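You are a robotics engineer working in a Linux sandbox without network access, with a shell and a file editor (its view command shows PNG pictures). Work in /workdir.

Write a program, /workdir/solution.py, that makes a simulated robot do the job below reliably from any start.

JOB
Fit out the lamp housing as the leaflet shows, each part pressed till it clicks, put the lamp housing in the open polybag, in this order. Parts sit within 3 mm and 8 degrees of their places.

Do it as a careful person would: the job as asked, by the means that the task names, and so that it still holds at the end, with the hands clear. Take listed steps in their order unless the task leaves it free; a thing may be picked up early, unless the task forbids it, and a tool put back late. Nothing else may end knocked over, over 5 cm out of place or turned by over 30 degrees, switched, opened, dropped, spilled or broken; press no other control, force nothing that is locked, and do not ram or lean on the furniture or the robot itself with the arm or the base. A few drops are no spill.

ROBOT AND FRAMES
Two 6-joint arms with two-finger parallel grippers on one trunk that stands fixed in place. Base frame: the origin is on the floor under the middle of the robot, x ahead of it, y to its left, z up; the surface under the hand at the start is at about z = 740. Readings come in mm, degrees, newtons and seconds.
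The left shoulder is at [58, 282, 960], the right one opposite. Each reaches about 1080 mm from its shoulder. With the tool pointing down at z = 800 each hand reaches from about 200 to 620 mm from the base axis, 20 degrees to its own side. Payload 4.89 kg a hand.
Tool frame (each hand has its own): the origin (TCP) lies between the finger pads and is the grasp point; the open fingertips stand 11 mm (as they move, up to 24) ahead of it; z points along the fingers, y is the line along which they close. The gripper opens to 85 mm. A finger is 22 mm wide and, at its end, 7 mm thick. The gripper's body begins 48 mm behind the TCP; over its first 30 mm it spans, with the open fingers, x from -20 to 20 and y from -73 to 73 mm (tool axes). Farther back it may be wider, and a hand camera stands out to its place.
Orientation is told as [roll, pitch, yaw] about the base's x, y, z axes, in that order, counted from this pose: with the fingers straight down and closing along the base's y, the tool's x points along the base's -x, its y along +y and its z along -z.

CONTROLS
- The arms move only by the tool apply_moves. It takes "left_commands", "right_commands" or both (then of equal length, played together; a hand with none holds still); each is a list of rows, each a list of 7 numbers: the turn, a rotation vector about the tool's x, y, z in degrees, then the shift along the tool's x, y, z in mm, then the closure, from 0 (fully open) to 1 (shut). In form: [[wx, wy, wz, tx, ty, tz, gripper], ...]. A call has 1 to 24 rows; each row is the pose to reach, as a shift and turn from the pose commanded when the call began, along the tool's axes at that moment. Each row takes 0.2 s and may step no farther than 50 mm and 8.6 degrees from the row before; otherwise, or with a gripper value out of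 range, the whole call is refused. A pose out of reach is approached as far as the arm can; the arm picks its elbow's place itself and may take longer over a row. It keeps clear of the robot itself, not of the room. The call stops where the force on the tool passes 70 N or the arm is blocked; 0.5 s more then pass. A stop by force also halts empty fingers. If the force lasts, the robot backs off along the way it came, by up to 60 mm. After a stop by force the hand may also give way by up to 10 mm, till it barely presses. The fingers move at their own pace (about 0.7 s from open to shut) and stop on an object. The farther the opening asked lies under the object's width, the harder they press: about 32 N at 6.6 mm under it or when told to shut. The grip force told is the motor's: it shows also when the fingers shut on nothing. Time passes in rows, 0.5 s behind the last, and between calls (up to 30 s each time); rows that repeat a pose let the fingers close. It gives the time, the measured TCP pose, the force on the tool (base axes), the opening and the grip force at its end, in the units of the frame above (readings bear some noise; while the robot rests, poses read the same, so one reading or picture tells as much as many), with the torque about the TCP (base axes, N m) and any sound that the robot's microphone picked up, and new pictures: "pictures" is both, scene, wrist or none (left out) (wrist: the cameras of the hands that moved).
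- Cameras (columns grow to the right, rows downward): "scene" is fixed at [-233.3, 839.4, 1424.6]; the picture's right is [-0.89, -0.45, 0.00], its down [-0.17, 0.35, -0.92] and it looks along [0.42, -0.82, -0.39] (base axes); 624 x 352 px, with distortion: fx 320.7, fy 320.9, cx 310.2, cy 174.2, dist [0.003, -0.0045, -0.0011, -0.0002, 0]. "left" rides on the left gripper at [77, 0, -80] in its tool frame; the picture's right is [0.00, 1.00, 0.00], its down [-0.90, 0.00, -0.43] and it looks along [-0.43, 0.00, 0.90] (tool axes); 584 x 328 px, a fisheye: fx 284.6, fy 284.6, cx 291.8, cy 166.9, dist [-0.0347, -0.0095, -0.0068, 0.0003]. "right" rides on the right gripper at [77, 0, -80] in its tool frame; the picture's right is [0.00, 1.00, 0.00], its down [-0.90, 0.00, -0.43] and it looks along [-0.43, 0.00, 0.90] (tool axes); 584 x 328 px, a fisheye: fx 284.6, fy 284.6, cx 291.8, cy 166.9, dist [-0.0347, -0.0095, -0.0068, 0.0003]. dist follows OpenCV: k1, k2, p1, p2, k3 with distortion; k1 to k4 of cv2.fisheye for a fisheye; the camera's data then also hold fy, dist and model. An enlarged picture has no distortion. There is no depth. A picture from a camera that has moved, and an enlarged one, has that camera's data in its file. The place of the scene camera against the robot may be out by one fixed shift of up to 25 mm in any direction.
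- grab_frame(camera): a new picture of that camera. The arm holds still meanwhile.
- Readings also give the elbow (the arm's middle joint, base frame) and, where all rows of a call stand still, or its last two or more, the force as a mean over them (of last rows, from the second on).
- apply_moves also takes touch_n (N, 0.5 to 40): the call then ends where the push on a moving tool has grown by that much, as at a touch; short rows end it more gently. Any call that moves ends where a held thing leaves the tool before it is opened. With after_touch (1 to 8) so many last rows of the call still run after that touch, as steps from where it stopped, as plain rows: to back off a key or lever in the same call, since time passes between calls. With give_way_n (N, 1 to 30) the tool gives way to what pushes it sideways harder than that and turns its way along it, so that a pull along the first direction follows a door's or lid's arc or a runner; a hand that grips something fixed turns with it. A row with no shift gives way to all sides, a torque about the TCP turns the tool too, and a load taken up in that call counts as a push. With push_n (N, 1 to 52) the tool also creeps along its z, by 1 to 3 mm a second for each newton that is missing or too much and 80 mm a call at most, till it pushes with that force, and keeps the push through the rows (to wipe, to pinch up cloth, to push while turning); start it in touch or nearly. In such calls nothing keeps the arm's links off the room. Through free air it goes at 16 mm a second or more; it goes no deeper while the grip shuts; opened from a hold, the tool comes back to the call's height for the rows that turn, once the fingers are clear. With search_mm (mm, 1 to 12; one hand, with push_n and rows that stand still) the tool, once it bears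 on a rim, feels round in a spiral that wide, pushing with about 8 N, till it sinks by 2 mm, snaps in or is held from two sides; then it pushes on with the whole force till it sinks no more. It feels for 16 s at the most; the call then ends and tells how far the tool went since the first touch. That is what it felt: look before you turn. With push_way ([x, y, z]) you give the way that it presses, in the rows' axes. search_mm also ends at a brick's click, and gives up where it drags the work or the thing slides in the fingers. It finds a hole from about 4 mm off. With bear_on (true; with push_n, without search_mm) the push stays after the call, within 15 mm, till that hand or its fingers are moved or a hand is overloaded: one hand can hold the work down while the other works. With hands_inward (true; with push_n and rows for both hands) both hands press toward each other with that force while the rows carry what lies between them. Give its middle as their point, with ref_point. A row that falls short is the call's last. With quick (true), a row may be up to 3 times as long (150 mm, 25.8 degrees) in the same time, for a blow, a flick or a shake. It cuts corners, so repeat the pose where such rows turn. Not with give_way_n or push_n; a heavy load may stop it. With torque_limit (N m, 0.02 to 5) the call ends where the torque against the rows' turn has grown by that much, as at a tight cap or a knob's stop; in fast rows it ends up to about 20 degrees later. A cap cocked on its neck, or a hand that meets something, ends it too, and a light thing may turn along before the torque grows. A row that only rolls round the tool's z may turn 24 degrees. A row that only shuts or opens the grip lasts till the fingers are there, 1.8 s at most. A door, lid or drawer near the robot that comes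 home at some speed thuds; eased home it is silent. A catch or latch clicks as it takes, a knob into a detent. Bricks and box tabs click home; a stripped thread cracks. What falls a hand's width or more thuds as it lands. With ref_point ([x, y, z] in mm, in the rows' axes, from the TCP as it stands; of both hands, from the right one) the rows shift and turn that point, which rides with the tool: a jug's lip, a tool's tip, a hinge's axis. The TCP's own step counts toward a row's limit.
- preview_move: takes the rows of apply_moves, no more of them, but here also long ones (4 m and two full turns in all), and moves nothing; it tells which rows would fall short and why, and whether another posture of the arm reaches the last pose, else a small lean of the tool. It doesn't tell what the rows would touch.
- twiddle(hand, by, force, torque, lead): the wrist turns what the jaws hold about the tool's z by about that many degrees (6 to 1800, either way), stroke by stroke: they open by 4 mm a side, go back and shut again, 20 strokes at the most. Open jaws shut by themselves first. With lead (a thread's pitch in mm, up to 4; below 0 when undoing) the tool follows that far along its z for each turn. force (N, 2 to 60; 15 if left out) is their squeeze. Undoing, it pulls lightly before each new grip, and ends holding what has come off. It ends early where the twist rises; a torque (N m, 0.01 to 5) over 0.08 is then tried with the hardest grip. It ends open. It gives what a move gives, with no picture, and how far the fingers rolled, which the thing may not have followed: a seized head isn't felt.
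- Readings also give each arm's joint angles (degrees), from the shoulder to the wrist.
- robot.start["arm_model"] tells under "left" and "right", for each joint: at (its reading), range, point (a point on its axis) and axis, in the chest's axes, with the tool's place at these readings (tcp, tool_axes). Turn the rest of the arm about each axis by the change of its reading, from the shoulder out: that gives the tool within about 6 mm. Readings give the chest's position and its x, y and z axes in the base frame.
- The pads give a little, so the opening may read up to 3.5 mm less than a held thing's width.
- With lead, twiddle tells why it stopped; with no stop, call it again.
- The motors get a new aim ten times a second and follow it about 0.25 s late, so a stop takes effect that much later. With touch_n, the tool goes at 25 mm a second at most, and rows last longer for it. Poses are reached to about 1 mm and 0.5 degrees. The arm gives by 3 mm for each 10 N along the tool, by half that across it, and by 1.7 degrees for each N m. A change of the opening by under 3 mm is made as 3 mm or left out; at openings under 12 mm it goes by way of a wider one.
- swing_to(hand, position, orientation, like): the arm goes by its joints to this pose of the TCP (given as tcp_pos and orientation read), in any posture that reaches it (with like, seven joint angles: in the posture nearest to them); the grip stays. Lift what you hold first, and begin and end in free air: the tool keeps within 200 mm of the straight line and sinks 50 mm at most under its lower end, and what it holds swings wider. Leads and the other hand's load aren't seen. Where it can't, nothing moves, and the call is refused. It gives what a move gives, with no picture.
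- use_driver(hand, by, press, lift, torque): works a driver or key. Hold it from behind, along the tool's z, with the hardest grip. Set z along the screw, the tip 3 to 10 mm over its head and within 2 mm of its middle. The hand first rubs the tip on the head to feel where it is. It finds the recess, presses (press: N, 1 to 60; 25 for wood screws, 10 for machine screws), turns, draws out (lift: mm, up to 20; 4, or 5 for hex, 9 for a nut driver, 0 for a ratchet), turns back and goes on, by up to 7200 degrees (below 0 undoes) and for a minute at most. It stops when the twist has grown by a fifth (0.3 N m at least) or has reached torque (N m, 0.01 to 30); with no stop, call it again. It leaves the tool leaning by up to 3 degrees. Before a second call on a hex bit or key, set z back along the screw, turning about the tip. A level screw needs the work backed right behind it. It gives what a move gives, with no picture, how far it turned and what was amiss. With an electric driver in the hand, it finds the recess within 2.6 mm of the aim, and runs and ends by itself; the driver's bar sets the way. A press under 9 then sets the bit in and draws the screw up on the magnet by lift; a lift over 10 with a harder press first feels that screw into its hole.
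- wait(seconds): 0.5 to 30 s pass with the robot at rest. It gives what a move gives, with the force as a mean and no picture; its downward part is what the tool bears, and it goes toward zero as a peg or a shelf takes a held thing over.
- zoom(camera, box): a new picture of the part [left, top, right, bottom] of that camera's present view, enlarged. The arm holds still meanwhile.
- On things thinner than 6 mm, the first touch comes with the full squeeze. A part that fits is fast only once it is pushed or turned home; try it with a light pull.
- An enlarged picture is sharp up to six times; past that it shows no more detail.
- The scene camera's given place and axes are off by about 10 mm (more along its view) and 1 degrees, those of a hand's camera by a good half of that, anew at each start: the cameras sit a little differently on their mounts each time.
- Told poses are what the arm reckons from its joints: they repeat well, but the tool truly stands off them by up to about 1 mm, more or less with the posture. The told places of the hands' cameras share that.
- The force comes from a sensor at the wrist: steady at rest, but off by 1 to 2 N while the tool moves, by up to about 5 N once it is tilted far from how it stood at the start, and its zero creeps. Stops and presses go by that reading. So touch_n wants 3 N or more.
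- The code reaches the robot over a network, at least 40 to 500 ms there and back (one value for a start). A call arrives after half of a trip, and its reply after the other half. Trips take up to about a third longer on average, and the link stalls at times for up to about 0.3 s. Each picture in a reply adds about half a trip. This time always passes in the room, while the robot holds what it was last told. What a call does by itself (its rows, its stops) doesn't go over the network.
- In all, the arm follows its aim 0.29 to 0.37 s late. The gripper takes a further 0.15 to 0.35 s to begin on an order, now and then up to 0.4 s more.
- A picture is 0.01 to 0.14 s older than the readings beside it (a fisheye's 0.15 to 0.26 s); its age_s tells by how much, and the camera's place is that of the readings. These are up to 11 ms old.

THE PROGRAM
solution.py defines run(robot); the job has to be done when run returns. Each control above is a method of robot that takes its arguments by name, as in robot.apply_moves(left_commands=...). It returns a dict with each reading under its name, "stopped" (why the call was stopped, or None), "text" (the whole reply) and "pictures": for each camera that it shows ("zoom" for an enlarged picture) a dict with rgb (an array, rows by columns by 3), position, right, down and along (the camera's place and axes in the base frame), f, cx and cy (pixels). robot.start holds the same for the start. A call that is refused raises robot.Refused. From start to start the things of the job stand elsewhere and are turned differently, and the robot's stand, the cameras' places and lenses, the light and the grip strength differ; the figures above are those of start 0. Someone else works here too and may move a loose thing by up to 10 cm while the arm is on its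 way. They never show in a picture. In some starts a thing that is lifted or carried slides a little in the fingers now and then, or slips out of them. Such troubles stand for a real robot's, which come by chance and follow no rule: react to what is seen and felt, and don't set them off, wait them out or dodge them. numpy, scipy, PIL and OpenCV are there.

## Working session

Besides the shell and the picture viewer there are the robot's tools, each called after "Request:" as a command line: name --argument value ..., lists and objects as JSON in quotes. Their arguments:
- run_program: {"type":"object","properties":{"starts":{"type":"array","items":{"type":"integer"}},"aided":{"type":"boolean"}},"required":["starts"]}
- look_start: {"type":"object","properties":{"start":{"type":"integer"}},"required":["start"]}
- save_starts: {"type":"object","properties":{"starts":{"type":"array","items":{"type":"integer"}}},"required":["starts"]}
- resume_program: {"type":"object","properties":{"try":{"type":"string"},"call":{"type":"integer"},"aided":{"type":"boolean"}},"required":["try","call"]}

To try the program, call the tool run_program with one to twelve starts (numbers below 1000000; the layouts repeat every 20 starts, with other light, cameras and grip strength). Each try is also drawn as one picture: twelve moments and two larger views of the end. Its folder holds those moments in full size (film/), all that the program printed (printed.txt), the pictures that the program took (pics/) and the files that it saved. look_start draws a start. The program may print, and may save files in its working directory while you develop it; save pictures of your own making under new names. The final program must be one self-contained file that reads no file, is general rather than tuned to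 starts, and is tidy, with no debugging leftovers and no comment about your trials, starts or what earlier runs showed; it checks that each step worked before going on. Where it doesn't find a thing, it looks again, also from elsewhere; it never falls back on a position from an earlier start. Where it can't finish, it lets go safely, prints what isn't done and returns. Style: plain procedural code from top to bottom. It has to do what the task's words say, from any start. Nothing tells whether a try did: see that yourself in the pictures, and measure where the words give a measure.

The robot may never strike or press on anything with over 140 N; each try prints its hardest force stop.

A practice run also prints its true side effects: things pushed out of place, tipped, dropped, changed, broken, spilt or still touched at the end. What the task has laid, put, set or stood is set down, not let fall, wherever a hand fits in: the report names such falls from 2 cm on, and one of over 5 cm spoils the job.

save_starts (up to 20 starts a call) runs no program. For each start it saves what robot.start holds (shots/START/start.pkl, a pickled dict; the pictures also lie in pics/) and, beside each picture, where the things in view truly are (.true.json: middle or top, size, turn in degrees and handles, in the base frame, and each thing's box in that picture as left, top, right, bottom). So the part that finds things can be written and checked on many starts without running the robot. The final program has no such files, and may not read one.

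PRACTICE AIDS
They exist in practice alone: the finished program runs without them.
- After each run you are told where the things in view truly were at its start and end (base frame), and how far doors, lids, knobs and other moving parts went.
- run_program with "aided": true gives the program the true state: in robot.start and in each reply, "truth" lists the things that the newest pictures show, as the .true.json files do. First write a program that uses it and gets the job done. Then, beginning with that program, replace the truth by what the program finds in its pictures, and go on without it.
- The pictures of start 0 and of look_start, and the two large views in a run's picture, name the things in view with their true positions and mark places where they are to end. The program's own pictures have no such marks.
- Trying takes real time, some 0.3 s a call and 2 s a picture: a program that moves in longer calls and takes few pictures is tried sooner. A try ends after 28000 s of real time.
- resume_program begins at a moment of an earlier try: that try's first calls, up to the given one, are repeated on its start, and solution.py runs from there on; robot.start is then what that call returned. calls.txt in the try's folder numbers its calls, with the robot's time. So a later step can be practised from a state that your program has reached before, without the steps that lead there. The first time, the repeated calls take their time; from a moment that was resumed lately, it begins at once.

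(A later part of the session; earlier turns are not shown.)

Request:
run_program --starts '[0]' --aided true

```text
start 0: the program ran to its end; ended at 8 s after 6 calls; force stops 0; side effects: none; picture: runs/002_start0/film.png
truly, at the start (base frame, mm): spring clip middle [637.0, 334.0, 747.0], turned -128.0 degrees; spring clip middle [560.0, 12.0, 747.0], turned -160.0 degrees; cable grommet middle [842.0, 173.0, 749.0], turned -3.0 degrees; terminal block middle [537.0, 101.0, 748.0], turned 16.0 degrees; terminal cover middle [748.0, 328.0, 751.0], turned 179.0 degrees; lamp driver middle [784.0, 206.0, 751.0], turned -82.0 degrees; lamp housing middle [712.0, 0.0, 802.0], turned -90.0 degrees; open polybag middle [712.0, -290.0, 779.0]
truly, at the end (base frame, mm): spring clip middle [637.0, 334.0, 747.0], turned -128.0 degrees; spring clip middle [560.0, 12.0, 747.0], turned -160.0 degrees; cable grommet middle [842.0, 173.0, 749.0], turned -3.0 degrees; terminal block middle [537.0, 101.0, 748.0], turned 16.0 degrees; terminal cover middle [748.0, 328.0, 751.0], turned 179.0 degrees; lamp driver middle [784.0, 206.0, 751.0], turned -82.0 degrees; lamp housing middle [712.0, 0.0, 802.0], turned -90.0 degrees; open polybag middle [712.0, -290.0, 779.0]; leaflet middle [1008.0, 41.0, 873.0], turned -82.0 degrees
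ock: 1.7
left_tcp_pos: [485.8, 280.3, 1142.7]
left_orientation: [0.0, 0.0, -0.1]
left_wrist_force: [0.4, 0.0, -0.4]
left_torque: [0.0, 0.06, 0.01]
left_opening: 85.0
left_finger_force: 0.1
left_joint angles: [0.8, -8.7, 0.0, 98.0, 89.3, 90.0, 0.7]
left_elbow: [-4.0, 414.2, 1379.9]
right_tcp_pos: [520.0, -400.2, 1149.5]
right_orientation: [0.2, 0.0, 0.0]
right_wrist_force: [-0.2, -0.5, 0.3]
right_torque: [0.07, -0.02, -0.01]
right_opening: 85.0
right_finger_force: 0.1
right_joint angles: [-14.6, -7.0, 0.0, 95.5, 88.5, 89.8, -14.6]
right_elbow: [12.0, -400.2, 1382.0]
right joints allow a turn about the tool's z of: [190.0, -160.0]
chest position: [-0.3, 0.2, 960.0]
chest axes: [[1.0, -0.0001, 0.0], [0.0001, 1.0, 0.0], [0.0, 0.0, 1.0]]
clock: 4.4
left_tcp_pos: [700.3, 0.1, 1020.8]
left_orientation: [-0.1, -34.7, 0.2]
left_wrist_force: [0.7, -0.5, 2.5]
left_torque: [0.08, 0.28, 0.13]
left_opening: 85.0
left_finger_force: 0.0
left_joint angles: [28.1, 28.2, 0.0, 87.0, 146.6, 105.6, 23.8]
left_elbow: [234.0, 319.1, 1334.9]
right_tcp_pos: [520.2, -400.2, 1149.6]
right_orientation: [0.0, 0.0, 0.0]
right_wrist_force: [0.0, 0.1, 0.2]
right_torque: [-0.02, -0.01, -0.01]
right_opening: 85.0
right_finger_force: 0.0
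right_joint angles: [-14.4, -6.9, 0.0, 95.5, 88.5, 90.0, -14.4]
right_elbow: [12.1, -401.0, 1381.9]
left joints allow a turn about the tool's z of: [190.0, -150.0]
chest position: [-0.2, 0.1, 960.0]
chest axes: [[1.0, -0.0001, -0.0001], [0.0001, 1.0, 0.0001], [0.0001, -0.0001, 1.0]]
1.51 times; it has an f, cx and cy of its own
1.70 times; it has an f, cx and cy of its own
clock: 7.4
left_tcp_pos: [751.0, 1.0, 1003.2]
left_orientation: [-0.3, 16.0, 0.1]
left_wrist_force: [0.3, 0.1, -0.3]
left_torque: [-0.05, 0.04, -0.04]
left_opening: 85.0
left_finger_force: 0.1
left_joint angles: [20.0, 65.6, 0.0, 5.6, 56.2, 84.3, 19.4]
left_elbow: [420.8, 281.1, 1136.1]
left hand out of reach, approached as far as the arm can: row 8 (row 8: joint 3 at its end (1 is at the shoulder); short by 10.0 mm and 9.0 degrees)
right_tcp_pos: [520.4, -400.1, 1149.6]
right_orientation: [0.0, 0.0, 0.0]
right_wrist_force: [0.4, 0.3, 0.0]
right_torque: [-0.05, 0.04, -0.01]
right_opening: 85.0
right_finger_force: 0.2
right_joint angles: [-14.4, -6.9, 0.0, 95.5, 88.5, 90.0, -14.4]
right_elbow: [12.0, -399.9, 1382.1]
left joints allow a turn about the tool's z of: [190.0, -150.0]
chest position: [-0.1, 0.3, 960.0]
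chest axes: [[1.0, 0.0, -0.0002], [0.0, 1.0, -0.0001], [0.0002, 0.0001, 1.0]]
```

```bash
cd /workdir; ls runs/002_start0 runs/002_start0/*/; cat runs/002_start0/calls.txt | cut -c1-200; cat runs/002_start0/pics/*zoom*.json
```

```text
runs/002_start0:
calls.txt
film
film.png
pics
printed.txt
solution.py

runs/002_start0/film/:
00_0s.png
01_0s.png
02_0s.png
03_4s.png
04_4s.png
05_4s.png
06_4s.png
07_4s.png
08_4s.png
09_8s.png
10_8s.png
11_8s.png

runs/002_start0/pics/:
000_left.json
000_left.png
000_right.json
000_right.png
000_scene.json
000_scene.png
002_left.json
002_left.png
002_scene.json
002_scene.png
003_zoom.json
003_zoom.png
004_zoom.json
004_zoom.png
005_left.json
005_left.png
006_zoom.json
006_zoom.png
1 1.7 s apply_moves
2 4.4 s apply_moves
3 4.7 s zoom
4 4.9 s zoom
5 7.4 s apply_moves
6 7.6 s zoom
{"position": [591.8, 0.5, 1041.4], "right": [-0.0002, 1.0, -0.0016], "down": [0.496, 0.0015, 0.8683], "along": [0.8683, -0.0006, -0.496], "f": 429.3, "cx": 291.3, "cy": 461.0, "age_s": 0.162}{"position": [591.8, 0.7, 1041.4], "right": [-0.0002, 1.0, -0.0018], "down": [0.4959, 0.0016, 0.8684], "along": [0.8684, -0.0007, -0.4959], "f": 485.1, "cx": 291.4, "cy": 259.8, "age_s": 0.182}{"position": [699.2, 1.3, 1100.8], "right": [-0.0026, 1.0, -0.0053], "down": [0.9863, 0.0035, 0.1648], "along": [0.1648, -0.0049, -0.9863], "f": 779.6, "cx": 291.2, "cy": 294.5, "age_s": 0.174}
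```

View /workdir/runs/002_start0/pics/002_left.png

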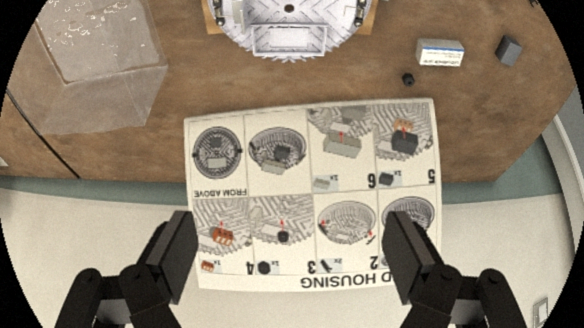

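View /workdir/runs/002_start0/pics/005_left.png

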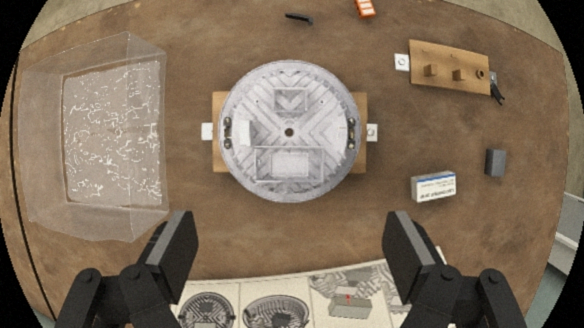

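View /workdir/runs/002_start0/film.png

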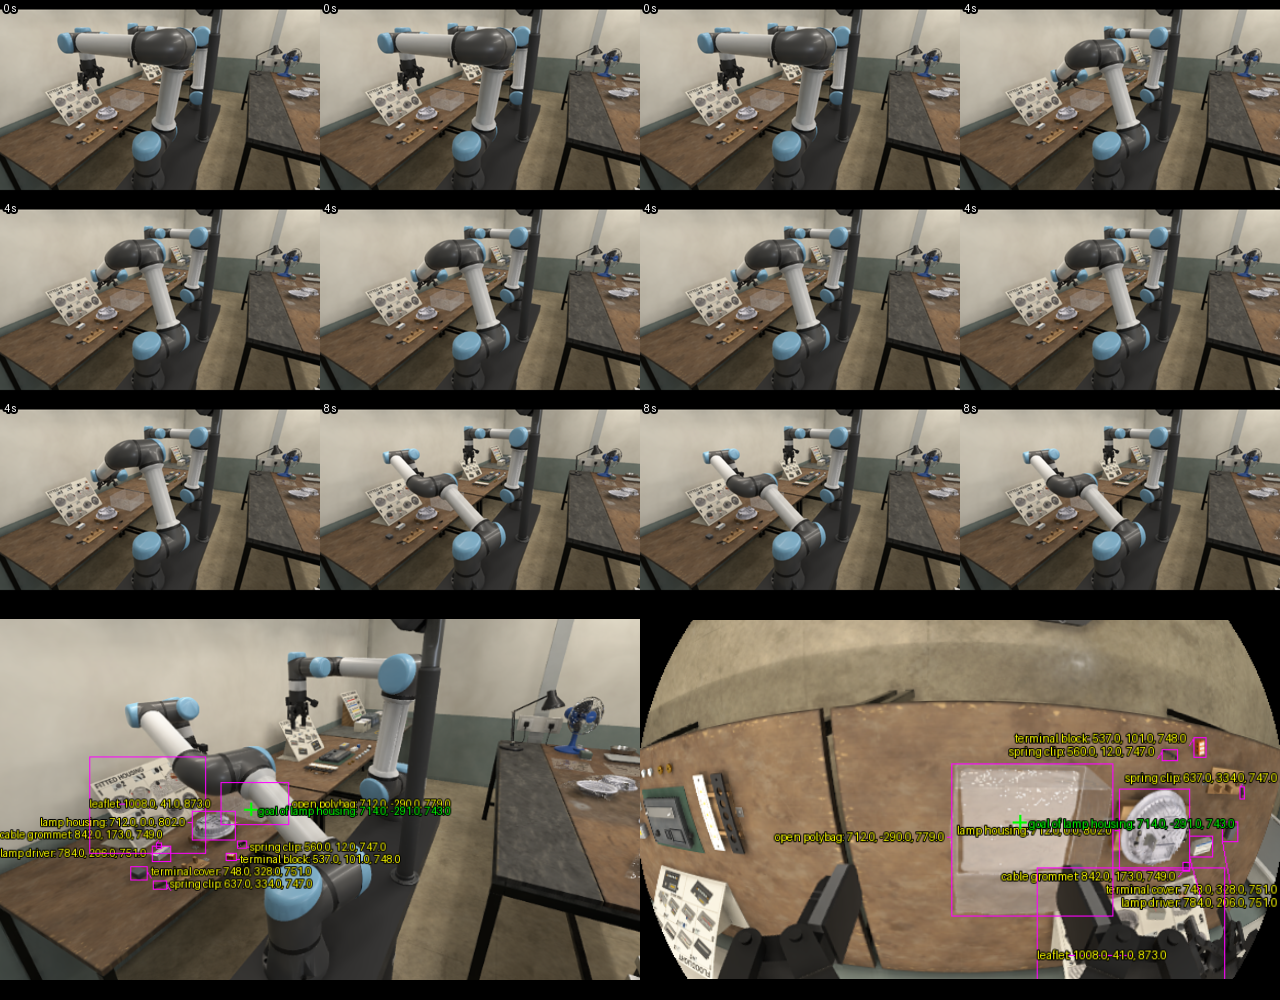

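```bash
cd /workdir; mkdir -p dev; cat > dev/lib0.py <<'E'
import numpy as np, cv2
from scipy.spatial.transform import Rotation as Rot
R0=np.diag([-1.,1,-1])
def pose(r,h):
    return np.array(r[h+'_tcp_pos']), Rot.from_euler('xyz',r[h+'_orientation'],degrees=True).as_matrix()@R0
S={}
G={'left':0,'right':0}
def init(robot):
    for h in('left','right'): S[h]=pose(robot.start,h)
def brief(r,h,tag=''):
    extra=[l for l in r['text'].split('\n') if not l.startswith(('left_','right_','chest','clock')) and 'allow a turn' not in l]
    print(tag,'t',r['clock'],h,r[h+'_tcp_pos'],r[h+'_orientation'],'F',r[h+'_wrist_force'],'open',r[h+'_opening'],r[h+'_finger_force'],r['stopped'] or '',extra or '')
def move(robot,h,p,R,g=None,step=45,hold=0,tag='',**k):
    if g is None: g=G[h]
    G[h]=g
    p0,Ra=S[h]
    dp=Ra.T@(np.array(p)-p0); w=Rot.from_matrix(Ra.T@R).as_rotvec(degrees=True)
    n=int(max(1,np.ceil(np.linalg.norm(dp)/step),np.ceil(np.linalg.norm(w)/8)))
    if n+hold>24:
        move(robot,h,p0+Ra@dp/2,Ra@Rot.from_rotvec(w/2,degrees=True).as_matrix(),g,step)
        return move(robot,h,p,R,g,step,hold,tag,**k)
    rows=[[*(w*i/n),*(dp*i/n),g] for i in range(1,n+1)]
    rows+=[rows[-1]]*hold
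    r=robot.apply_moves(**{h+'_commands':rows},**k)
    S[h]=(np.array(p,float),R)
    if r['stopped'] or 'out of reach' in r['text']: S[h]=pose(r,h)
    brief(r,h,tag)
    return r
def ori(r,p,y): return Rot.from_euler('xyz',[r,p,y],degrees=True).as_matrix()@R0
def proj(pic,P):
    d=np.atleast_2d(P)-np.array(pic['position'])
    x,y,z=d@np.array(pic['right']),d@np.array(pic['down']),d@np.array(pic['along'])
    if pic.get('model')=='fisheye':
        r=np.hypot(x,y)+1e-9; t=np.arctan2(r,z); k=pic['dist']
        td=t*(1+k[0]*t**2+k[1]*t**4+k[2]*t**6+k[3]*t**8)
        return np.c_[pic['cx']+pic['f']*td*x/r,pic['cy']+pic['fy']*td*y/r]
    return np.c_[pic['cx']+pic['f']*x/z,pic['cy']+pic['f']*y/z]
def zoomat(robot,cam,pic,P,w=100):
    u,v=proj(pic,P)[0]; H,W=pic['rgb'].shape[:2]; h=w*H/W
    u=np.clip(u,w/2,W-w/2); v=np.clip(v,h/2,H-h/2)
    return robot.zoom(camera=cam,box=[u-w/2,v-h/2,u+w/2,v+h/2])['pictures']['zoom']
def lookpose(P,dist,az,el):
    """tool pose whose camera looks at P from dist; az = heading of the view, el = degrees below level"""
    R=ori(0,-(90-el-25.5),az)
    along=R@np.array([-.4305,0,.9026])
    cam=np.array(P)-dist*along
    return cam-R@np.array([77,0,-80.]),R
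def save(name,pic,rot=False):
    im=pic['rgb'][...,::-1]
    cv2.imwrite(name,im[::-1,::-1] if rot else im)
E
cat > dev/e1.py <<'E'
def run(robot):
    init(robot)
    move(robot,'right',[520,-400,1150],ori(0,0,0))
    r=move(robot,'left',[740,20,1060],ori(0,-35,8),pictures='wrist',hold=2)
    pic=r['pictures']['left']; save('leaf.png',pic,True)
    c=np.array([1008,41,873.]); a=np.radians(8)
    ey=np.array([-np.sin(a),np.cos(a),0]); ex=np.array([np.cos(a),np.sin(a),0]); up=ex*0.4+np.array([0,0,.92])
    for j,v in enumerate((50,-70)):
        for i,u in enumerate((157,52,-52,-157)):
            P=c+u*ey+v*up-ex*40
            p,R=lookpose(P,300,8,25)
            r=move(robot,'left',p,R,pictures='wrist',hold=2)
            save(f'leaf{j}{i}.png',zoomat(robot,'left',r['pictures']['left'],P,250),True)
E
cat dev/lib0.py dev/e1.py > solution.py
```

```text
(no output)
```

Request:
run_program --starts '[0]' --aided true

```text
start 0: the program ran to its end; ended at 23 s after 18 calls; force stops 0; side effects: none; picture: runs/003_start0/film.png
truly, at the start (base frame, mm): spring clip middle [637.0, 334.0, 747.0], turned -128.0 degrees; spring clip middle [560.0, 12.0, 747.0], turned -160.0 degrees; cable grommet middle [842.0, 173.0, 749.0], turned -3.0 degrees; terminal block middle [537.0, 101.0, 748.0], turned 16.0 degrees; terminal cover middle [748.0, 328.0, 751.0], turned 179.0 degrees; lamp driver middle [784.0, 206.0, 751.0], turned -82.0 degrees; lamp housing middle [712.0, 0.0, 802.0], turned -90.0 degrees; open polybag middle [712.0, -290.0, 779.0]
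truly, at the end (base frame, mm): spring clip middle [637.0, 334.0, 747.0], turned -128.0 degrees; spring clip middle [560.0, 12.0, 747.0], turned -160.0 degrees; cable grommet middle [842.0, 173.0, 749.0], turned -3.0 degrees; terminal block middle [537.0, 101.0, 748.0], turned 16.0 degrees; terminal cover middle [748.0, 328.0, 751.0], turned 179.0 degrees; lamp driver middle [784.0, 206.0, 751.0], turned -82.0 degrees; lamp housing middle [712.0, 0.0, 802.0], turned -90.0 degrees; open polybag middle [712.0, -290.0, 779.0]; leaflet middle [1008.0, 41.0, 873.0], turned -82.0 degrees
 t 1.7 right [519.8, -400.4, 1149.4] [0.3, 0.0, 0.0] F [-0.2, -0.1, -0.2] open 85.0 0.0  
 t 4.7 left [740.0, 19.9, 1060.3] [0.1, -34.9, 8.0] F [0.4, -0.7, 2.4] open 85.0 0.1  
 t 6.7 left [806.7, 171.6, 1033.5] [0.1, -39.5, 7.9] F [1.0, -1.0, 2.9] open 85.0 0.0  
 t 8.8 left [821.2, 67.5, 1033.0] [0.1, -39.5, 7.9] F [0.8, -0.7, 2.0] open 85.0 0.0  
 t 10.8 left [835.3, -35.6, 1033.3] [0.1, -39.5, 7.9] F [0.6, -1.2, 2.3] open 85.0 0.1  
 t 13.0 left [850.2, -139.6, 1033.7] [0.1, -39.5, 7.9] F [1.1, -0.9, 2.3] open 85.0 0.1  
 t 16.0 left [758.5, 164.7, 923.0] [0.1, -39.5, 7.9] F [1.0, -0.9, 2.5] open 85.0 0.0  
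 t 18.1 left [773.2, 60.8, 922.9] [0.1, -39.5, 7.9] F [0.6, -1.0, 2.8] open 85.0 0.2  
 t 20.1 left [788.0, -42.2, 922.8] [0.1, -39.5, 7.9] F [0.7, -0.7, 2.4] open 85.0 0.0  
 t 22.2 left [802.5, -145.9, 923.3] [0.1, -39.5, 7.9] F [0.6, -1.1, 2.2] open 85.0 0.2
```

```bash
cd /workdir; cat > dev/mont.py <<'E'
import sys,cv2,numpy as np
out=sys.argv[1]; cols=int(sys.argv[2]); sc=float(sys.argv[3]); ims=[cv2.imread(f) for f in sys.argv[4:]]
ims=[cv2.resize(i,None,fx=sc,fy=sc,interpolation=cv2.INTER_CUBIC if sc>1 else cv2.INTER_AREA) for i in ims]
h=max(i.shape[0] for i in ims); w=max(i.shape[1] for i in ims)
rows=-(-len(ims)//cols); M=np.zeros((rows*h,cols*w,3),np.uint8)
for k,i in enumerate(ims): M[k//cols*h:k//cols*h+i.shape[0],k%cols*w:k%cols*w+i.shape[1]]=i
cv2.imwrite(out,M)
E
ls runs/003_start0; python3 dev/mont.py v/m.png 2 1.2 $(find runs/003_start0 -name 'leaf??.png' | sort)
```

```text
calls.txt
film
film.png
leaf.png
leaf00.png
leaf01.png
leaf02.png
leaf03.png
leaf10.png
leaf11.png
leaf12.png
leaf13.png
pics
printed.txt
solution.py
```

View /workdir/v/m.png

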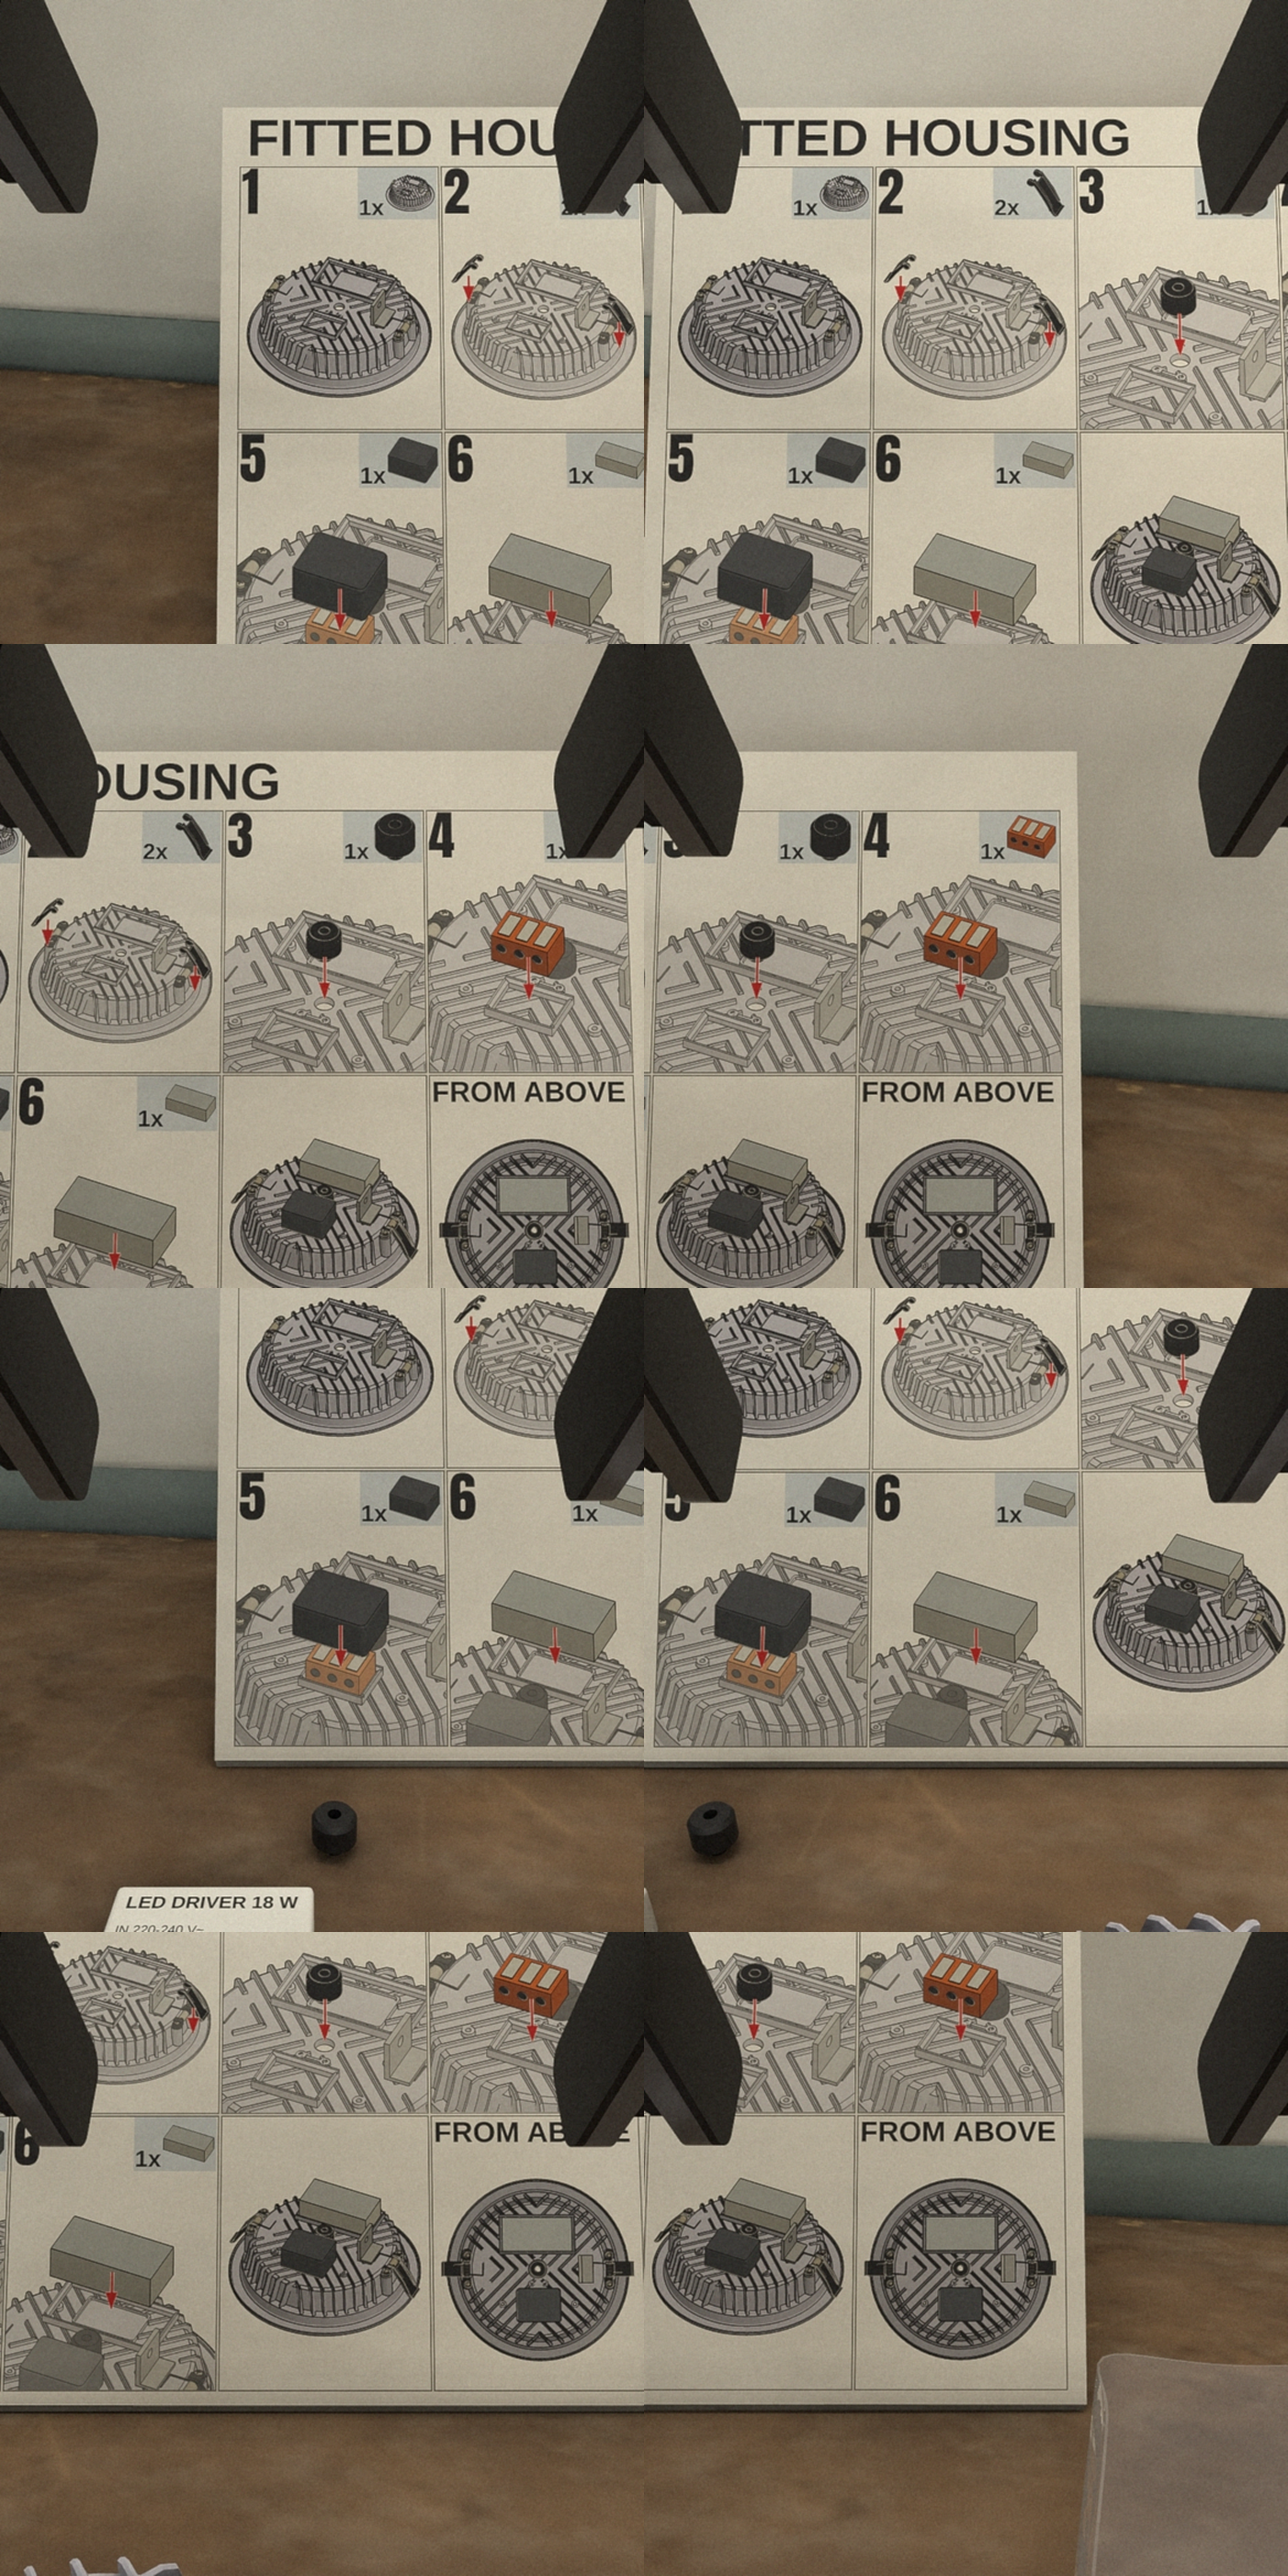

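```bash
cd /workdir; cat > dev/e2.py <<'E'
def shot(robot,name,P,d,az,el,w,rot=True,h='left'):
    p,R=lookpose(P,d,az,el)
    r=move(robot,h,p,R,pictures='wrist',hold=3,tag=name)
    pic=r['pictures'][h]
    save(name+'.png',zoomat(robot,h,pic,P,w),rot)
    return pic
def run(robot):
    init(robot)
    move(robot,'right',[520,-400,1150],ori(0,0,0))
    move(robot,'left',[740,20,1060],ori(0,-35,8))
    p,R=np.array([870,100,1000.]),ori(0,-39.5,8)
    r=move(robot,'left',p,R,pictures='wrist',hold=3)
    pic=r['pictures']['left']
    save('l0.png',pic,True)
    move(robot,'left',[700,100,1000],ori(0,0,0))
    C=np.array([560,12,747.])
    shot(robot,'c0',C,170,0,64,98)
    shot(robot,'c1',C,170,-70,40,98)
    shot(robot,'c2',C,170,0,80,98)
    move(robot,'left',[600,100,950],ori(0,0,0))
    S1=np.array([712,72,800.])
    shot(robot,'s0',S1,170,0,64,110)
    shot(robot,'s1',S1,170,0,35,110)
    shot(robot,'s2',S1,170,-90,35,110)
    shot(robot,'s3',S1,170,-90,64,110)
    shot(robot,'s4',S1,170,-90,85,110)
    shot(robot,'s5',S1,170,-45,30,110)
    move(robot,'left',[600,200,950],ori(0,0,0))
    K=np.array([612,260,750.])
    shot(robot,'k0',K,200,0,50,250)
    shot(robot,'k1',K,200,-80,35,200)
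    C=np.array([637,334,747.])
    shot(robot,'c3',C,170,-80,40,98)
    shot(robot,'c4',C,170,0,64,98)
    shot(robot,'c5',C,170,0,35,98)
E
cat dev/lib0.py dev/e2.py > solution.py
```

```text
(no output)
```

Request:
run_program --starts '[0]' --aided true

```text
start 0: the program ran to its end; ended at 54 s after 34 calls; force stops 0; side effects: none; picture: runs/004_start0/film.png
truly, at the start (base frame, mm): spring clip middle [637.0, 334.0, 747.0], turned -128.0 degrees; spring clip middle [560.0, 12.0, 747.0], turned -160.0 degrees; cable grommet middle [842.0, 173.0, 749.0], turned -3.0 degrees; terminal block middle [537.0, 101.0, 748.0], turned 16.0 degrees; terminal cover middle [748.0, 328.0, 751.0], turned 179.0 degrees; lamp driver middle [784.0, 206.0, 751.0], turned -82.0 degrees; lamp housing middle [712.0, 0.0, 802.0], turned -90.0 degrees; open polybag middle [712.0, -290.0, 779.0]
truly, at the end (base frame, mm): spring clip middle [637.0, 334.0, 747.0], turned -128.0 degrees; spring clip middle [560.0, 12.0, 747.0], turned -160.0 degrees; cable grommet middle [842.0, 173.0, 749.0], turned -3.0 degrees; terminal block middle [537.0, 101.0, 748.0], turned 16.0 degrees; terminal cover middle [748.0, 328.0, 751.0], turned 179.0 degrees; lamp driver middle [784.0, 206.0, 751.0], turned -82.0 degrees; lamp housing middle [712.0, 0.0, 802.0], turned -90.0 degrees; open polybag middle [712.0, -290.0, 779.0]
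 t 1.7 right [519.8, -400.4, 1149.4] [0.3, 0.0, 0.0] F [-0.2, -0.1, -0.2] open 85.0 0.0  
 t 4.3 left [739.4, 20.6, 1061.0] [0.1, -34.7, 8.0] F [0.6, -0.5, 2.5] open 85.0 0.1  
 t 6.4 left [870.1, 100.6, 1000.2] [-0.2, -39.3, 8.4] F [1.0, -1.0, 2.0] open 85.0 0.0  
 t 8.5 left [700.0, 100.5, 1000.5] [-0.1, -0.2, 0.1] F [0.4, 0.3, -0.4] open 85.0 0.2  
c0 t 11.0 left [563.4, 12.2, 821.4] [-0.2, -0.6, 0.1] F [0.3, 0.3, -0.1] open 85.0 0.2  
c1 t 14.7 left [551.2, 37.3, 815.8] [0.0, -24.5, -69.8] F [0.1, 0.0, 1.8] open 85.0 0.1  
c2 t 18.3 left [583.5, 12.2, 817.5] [0.2, 15.5, -0.1] F [0.3, 0.2, -0.6] open 85.0 0.0  
 t 20.2 left [601.2, 100.5, 950.2] [-0.3, 0.0, -0.1] F [0.4, 0.0, 0.0] open 85.0 0.2  
s0 t 22.4 left [715.6, 71.9, 873.5] [-0.2, -0.4, -0.1] F [0.1, -0.2, 0.0] open 85.0 0.0  
s1 t 24.9 left [679.5, 71.8, 865.9] [0.2, -29.4, -0.3] F [0.6, -0.6, 2.5] open 85.0 0.0  
s2 t 28.9 left [712.1, 105.2, 866.5] [-0.2, -29.8, -89.9] F [0.2, 0.8, 1.8] open 85.0 0.0  
s3 t 31.4 left [712.5, 68.7, 873.9] [0.1, -0.7, -90.0] F [0.4, 0.3, -0.1] open 85.0 0.2  
s4 t 33.7 left [712.7, 42.9, 868.2] [0.1, 20.6, -89.9] F [1.3, -0.8, -0.5] open 85.0 0.0  
s5 t 37.1 left [685.4, 99.1, 863.1] [-0.1, -34.5, -44.9] F [0.3, 0.2, 3.1] open 85.0 0.1  
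 t 39.8 left [600.2, 200.3, 950.8] [0.1, -0.2, 0.0] F [0.4, -0.3, -0.3] open 85.0 0.1  
k0 t 41.7 left [578.1, 259.8, 845.8] [-0.1, -14.7, -0.1] F [0.6, -0.3, 1.2] open 85.0 0.0  
k1 t 45.6 left [601.9, 316.4, 833.6] [0.2, -29.7, -80.3] F [-0.2, 0.2, 1.8] open 85.0 0.1  
c3 t 47.6 left [632.9, 360.2, 815.5] [0.1, -24.6, -79.8] F [-0.1, 0.3, 1.4] open 85.0 0.1  
c4 t 51.5 left [640.7, 334.2, 820.7] [0.0, -0.5, 0.0] F [0.1, 0.4, 0.1] open 85.0 0.0  
c5 t 54.0 left [604.8, 333.6, 812.9] [0.0, -29.3, 0.0] F [0.6, -0.9, 2.0] open 85.0 0.0
```

```bash
cd /workdir; d=$(ls -d runs/* | tail -1); python3 dev/mont.py v/m.png 3 1 $d/c?.png;  python3 dev/mont.py v/m2.png 3 1 $d/s?.png; python3 dev/mont.py v/m3.png 3 1 $d/k?.png $d/l0.png
```

```text
(no output)
```

View /workdir/v/m.png

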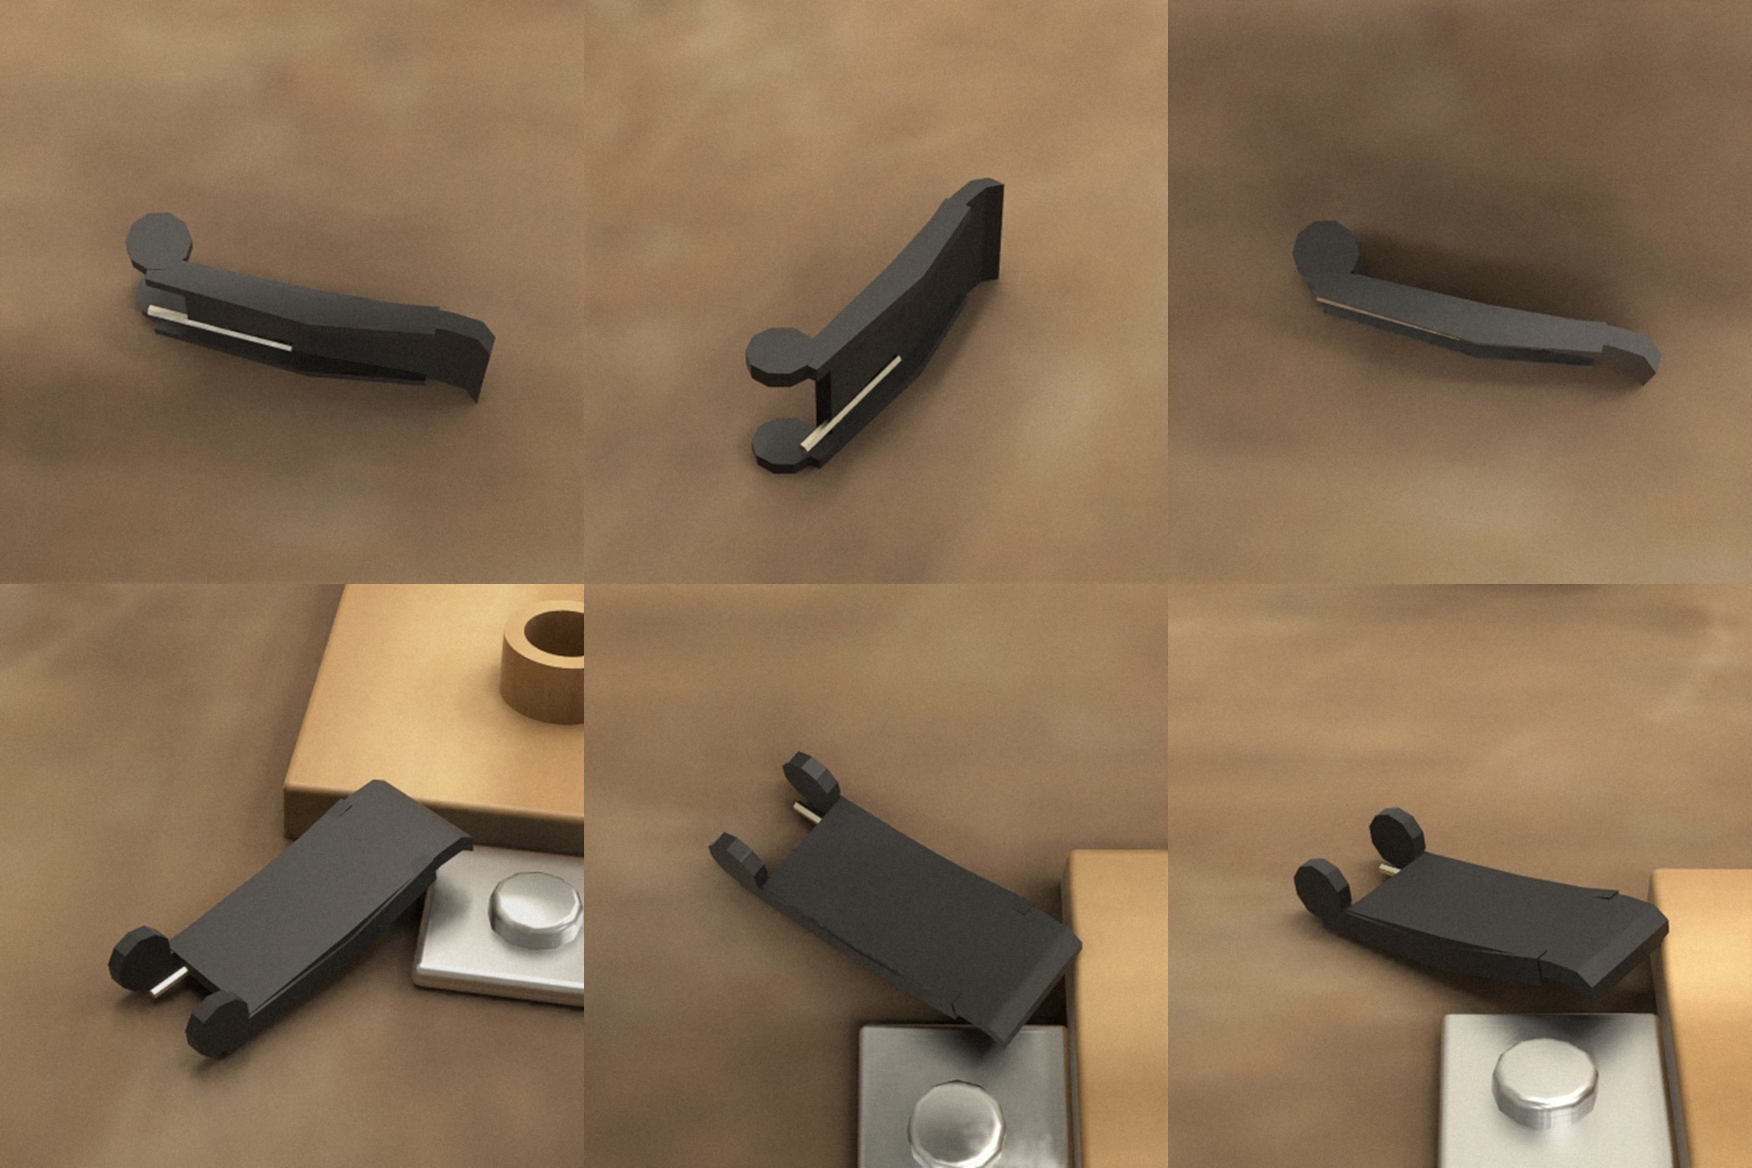

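View /workdir/v/m2.png

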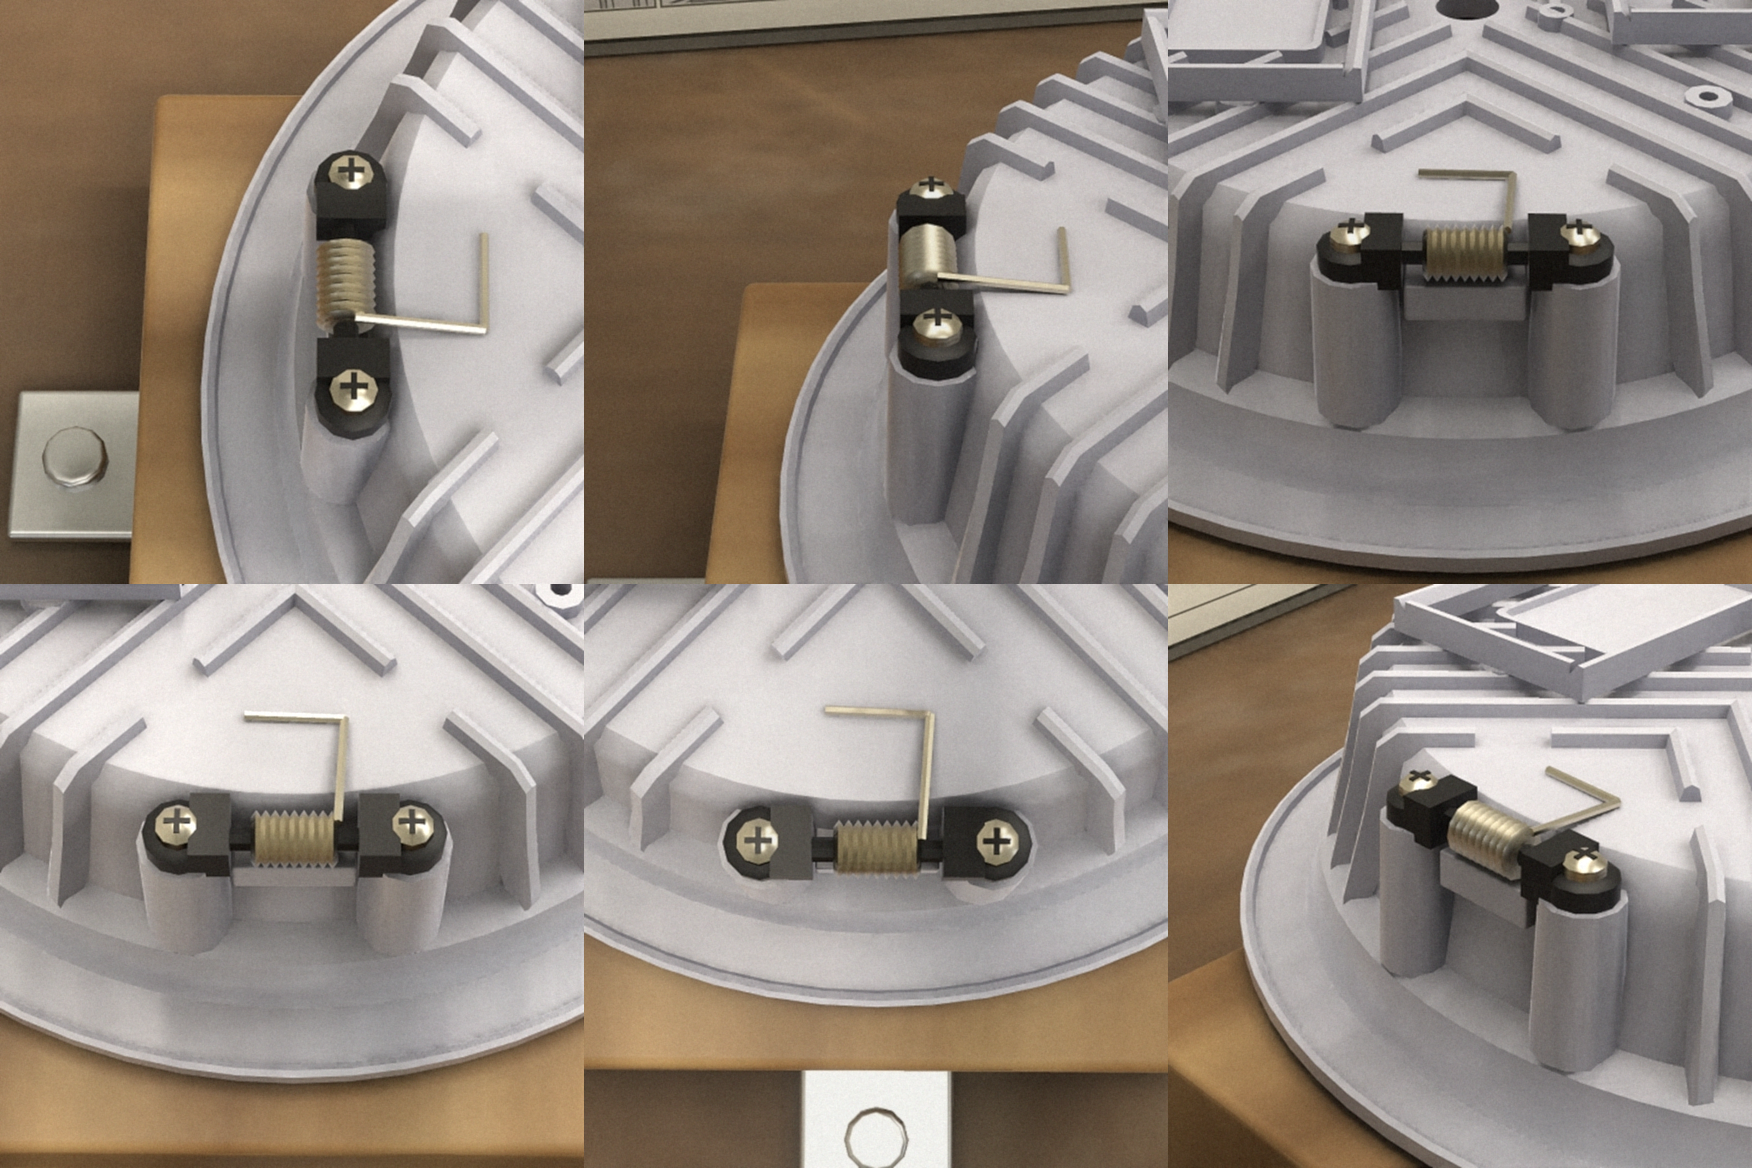

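View /workdir/v/m3.png

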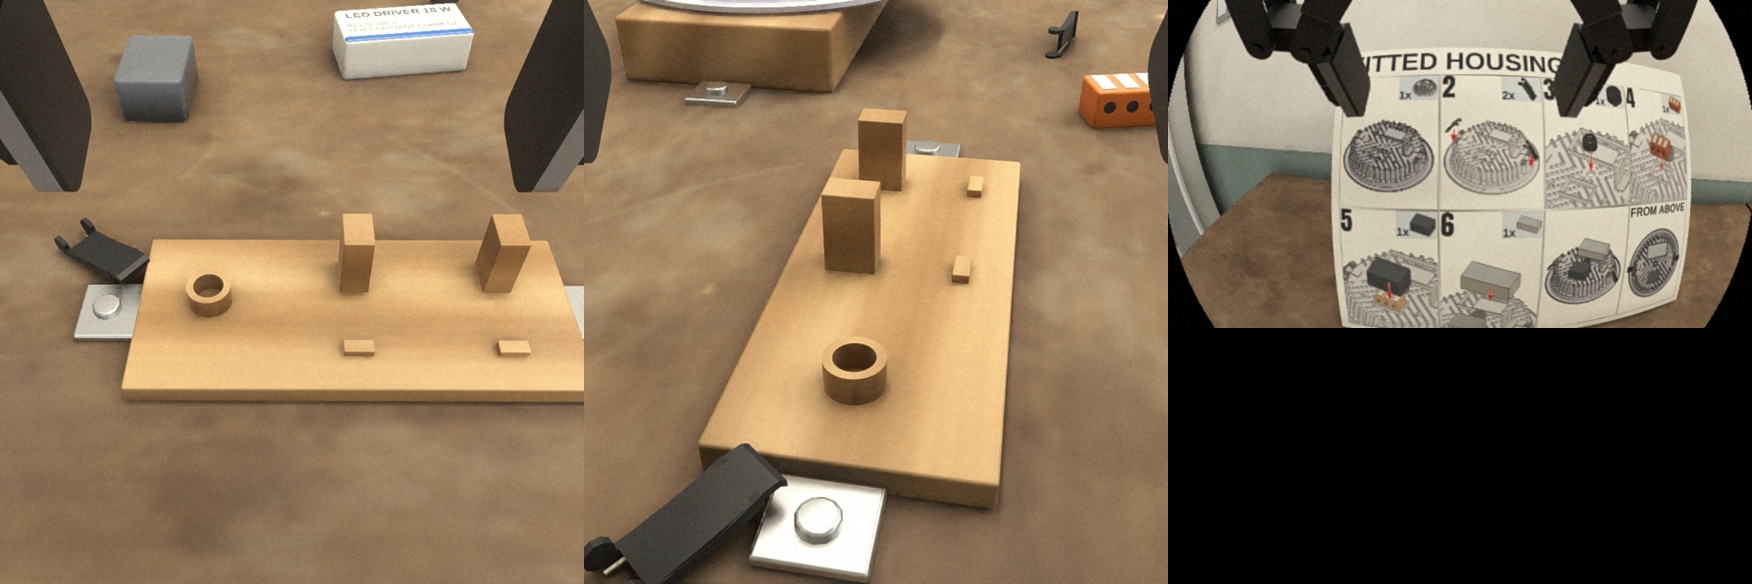

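```bash
cd /workdir; cat > dev/e3.py <<'E'
def run(robot):
    init(robot)
    move(robot,'right',[520,-400,1150],ori(0,0,0))
    move(robot,'left',[740,20,1060],ori(0,-35,8))
    p,R=np.array([870,100,1000.]),ori(0,-39.5,8)
    r=move(robot,'left',p,R,pictures='wrist',hold=3)
    def z(name,x,y,w):
        u,v=583-(x-1168),327-y
        save(name+'.png',robot.zoom(camera='left',box=[u-w/2,max(0,v-w/2),u+w/2,max(0,v-w/2)+w])['pictures']['zoom'],True)
    z('a0',1460,135,50); z('a1',1527,155,50); z('a2',1526,90,50)
    move(robot,'left',[835,-45,905],R,pictures='wrist',hold=3)
    r=move(robot,'left',[838,-45,905],R,pictures='wrist',hold=3)
    save('l0.png',r['pictures']['left'],True)
    z('a3',1168+255,160,60);z('a4',1168+335,180,60);z('a5',1168+420,180,110)
E
cat dev/lib0.py dev/e3.py > solution.py
```

```text
(no output)
```

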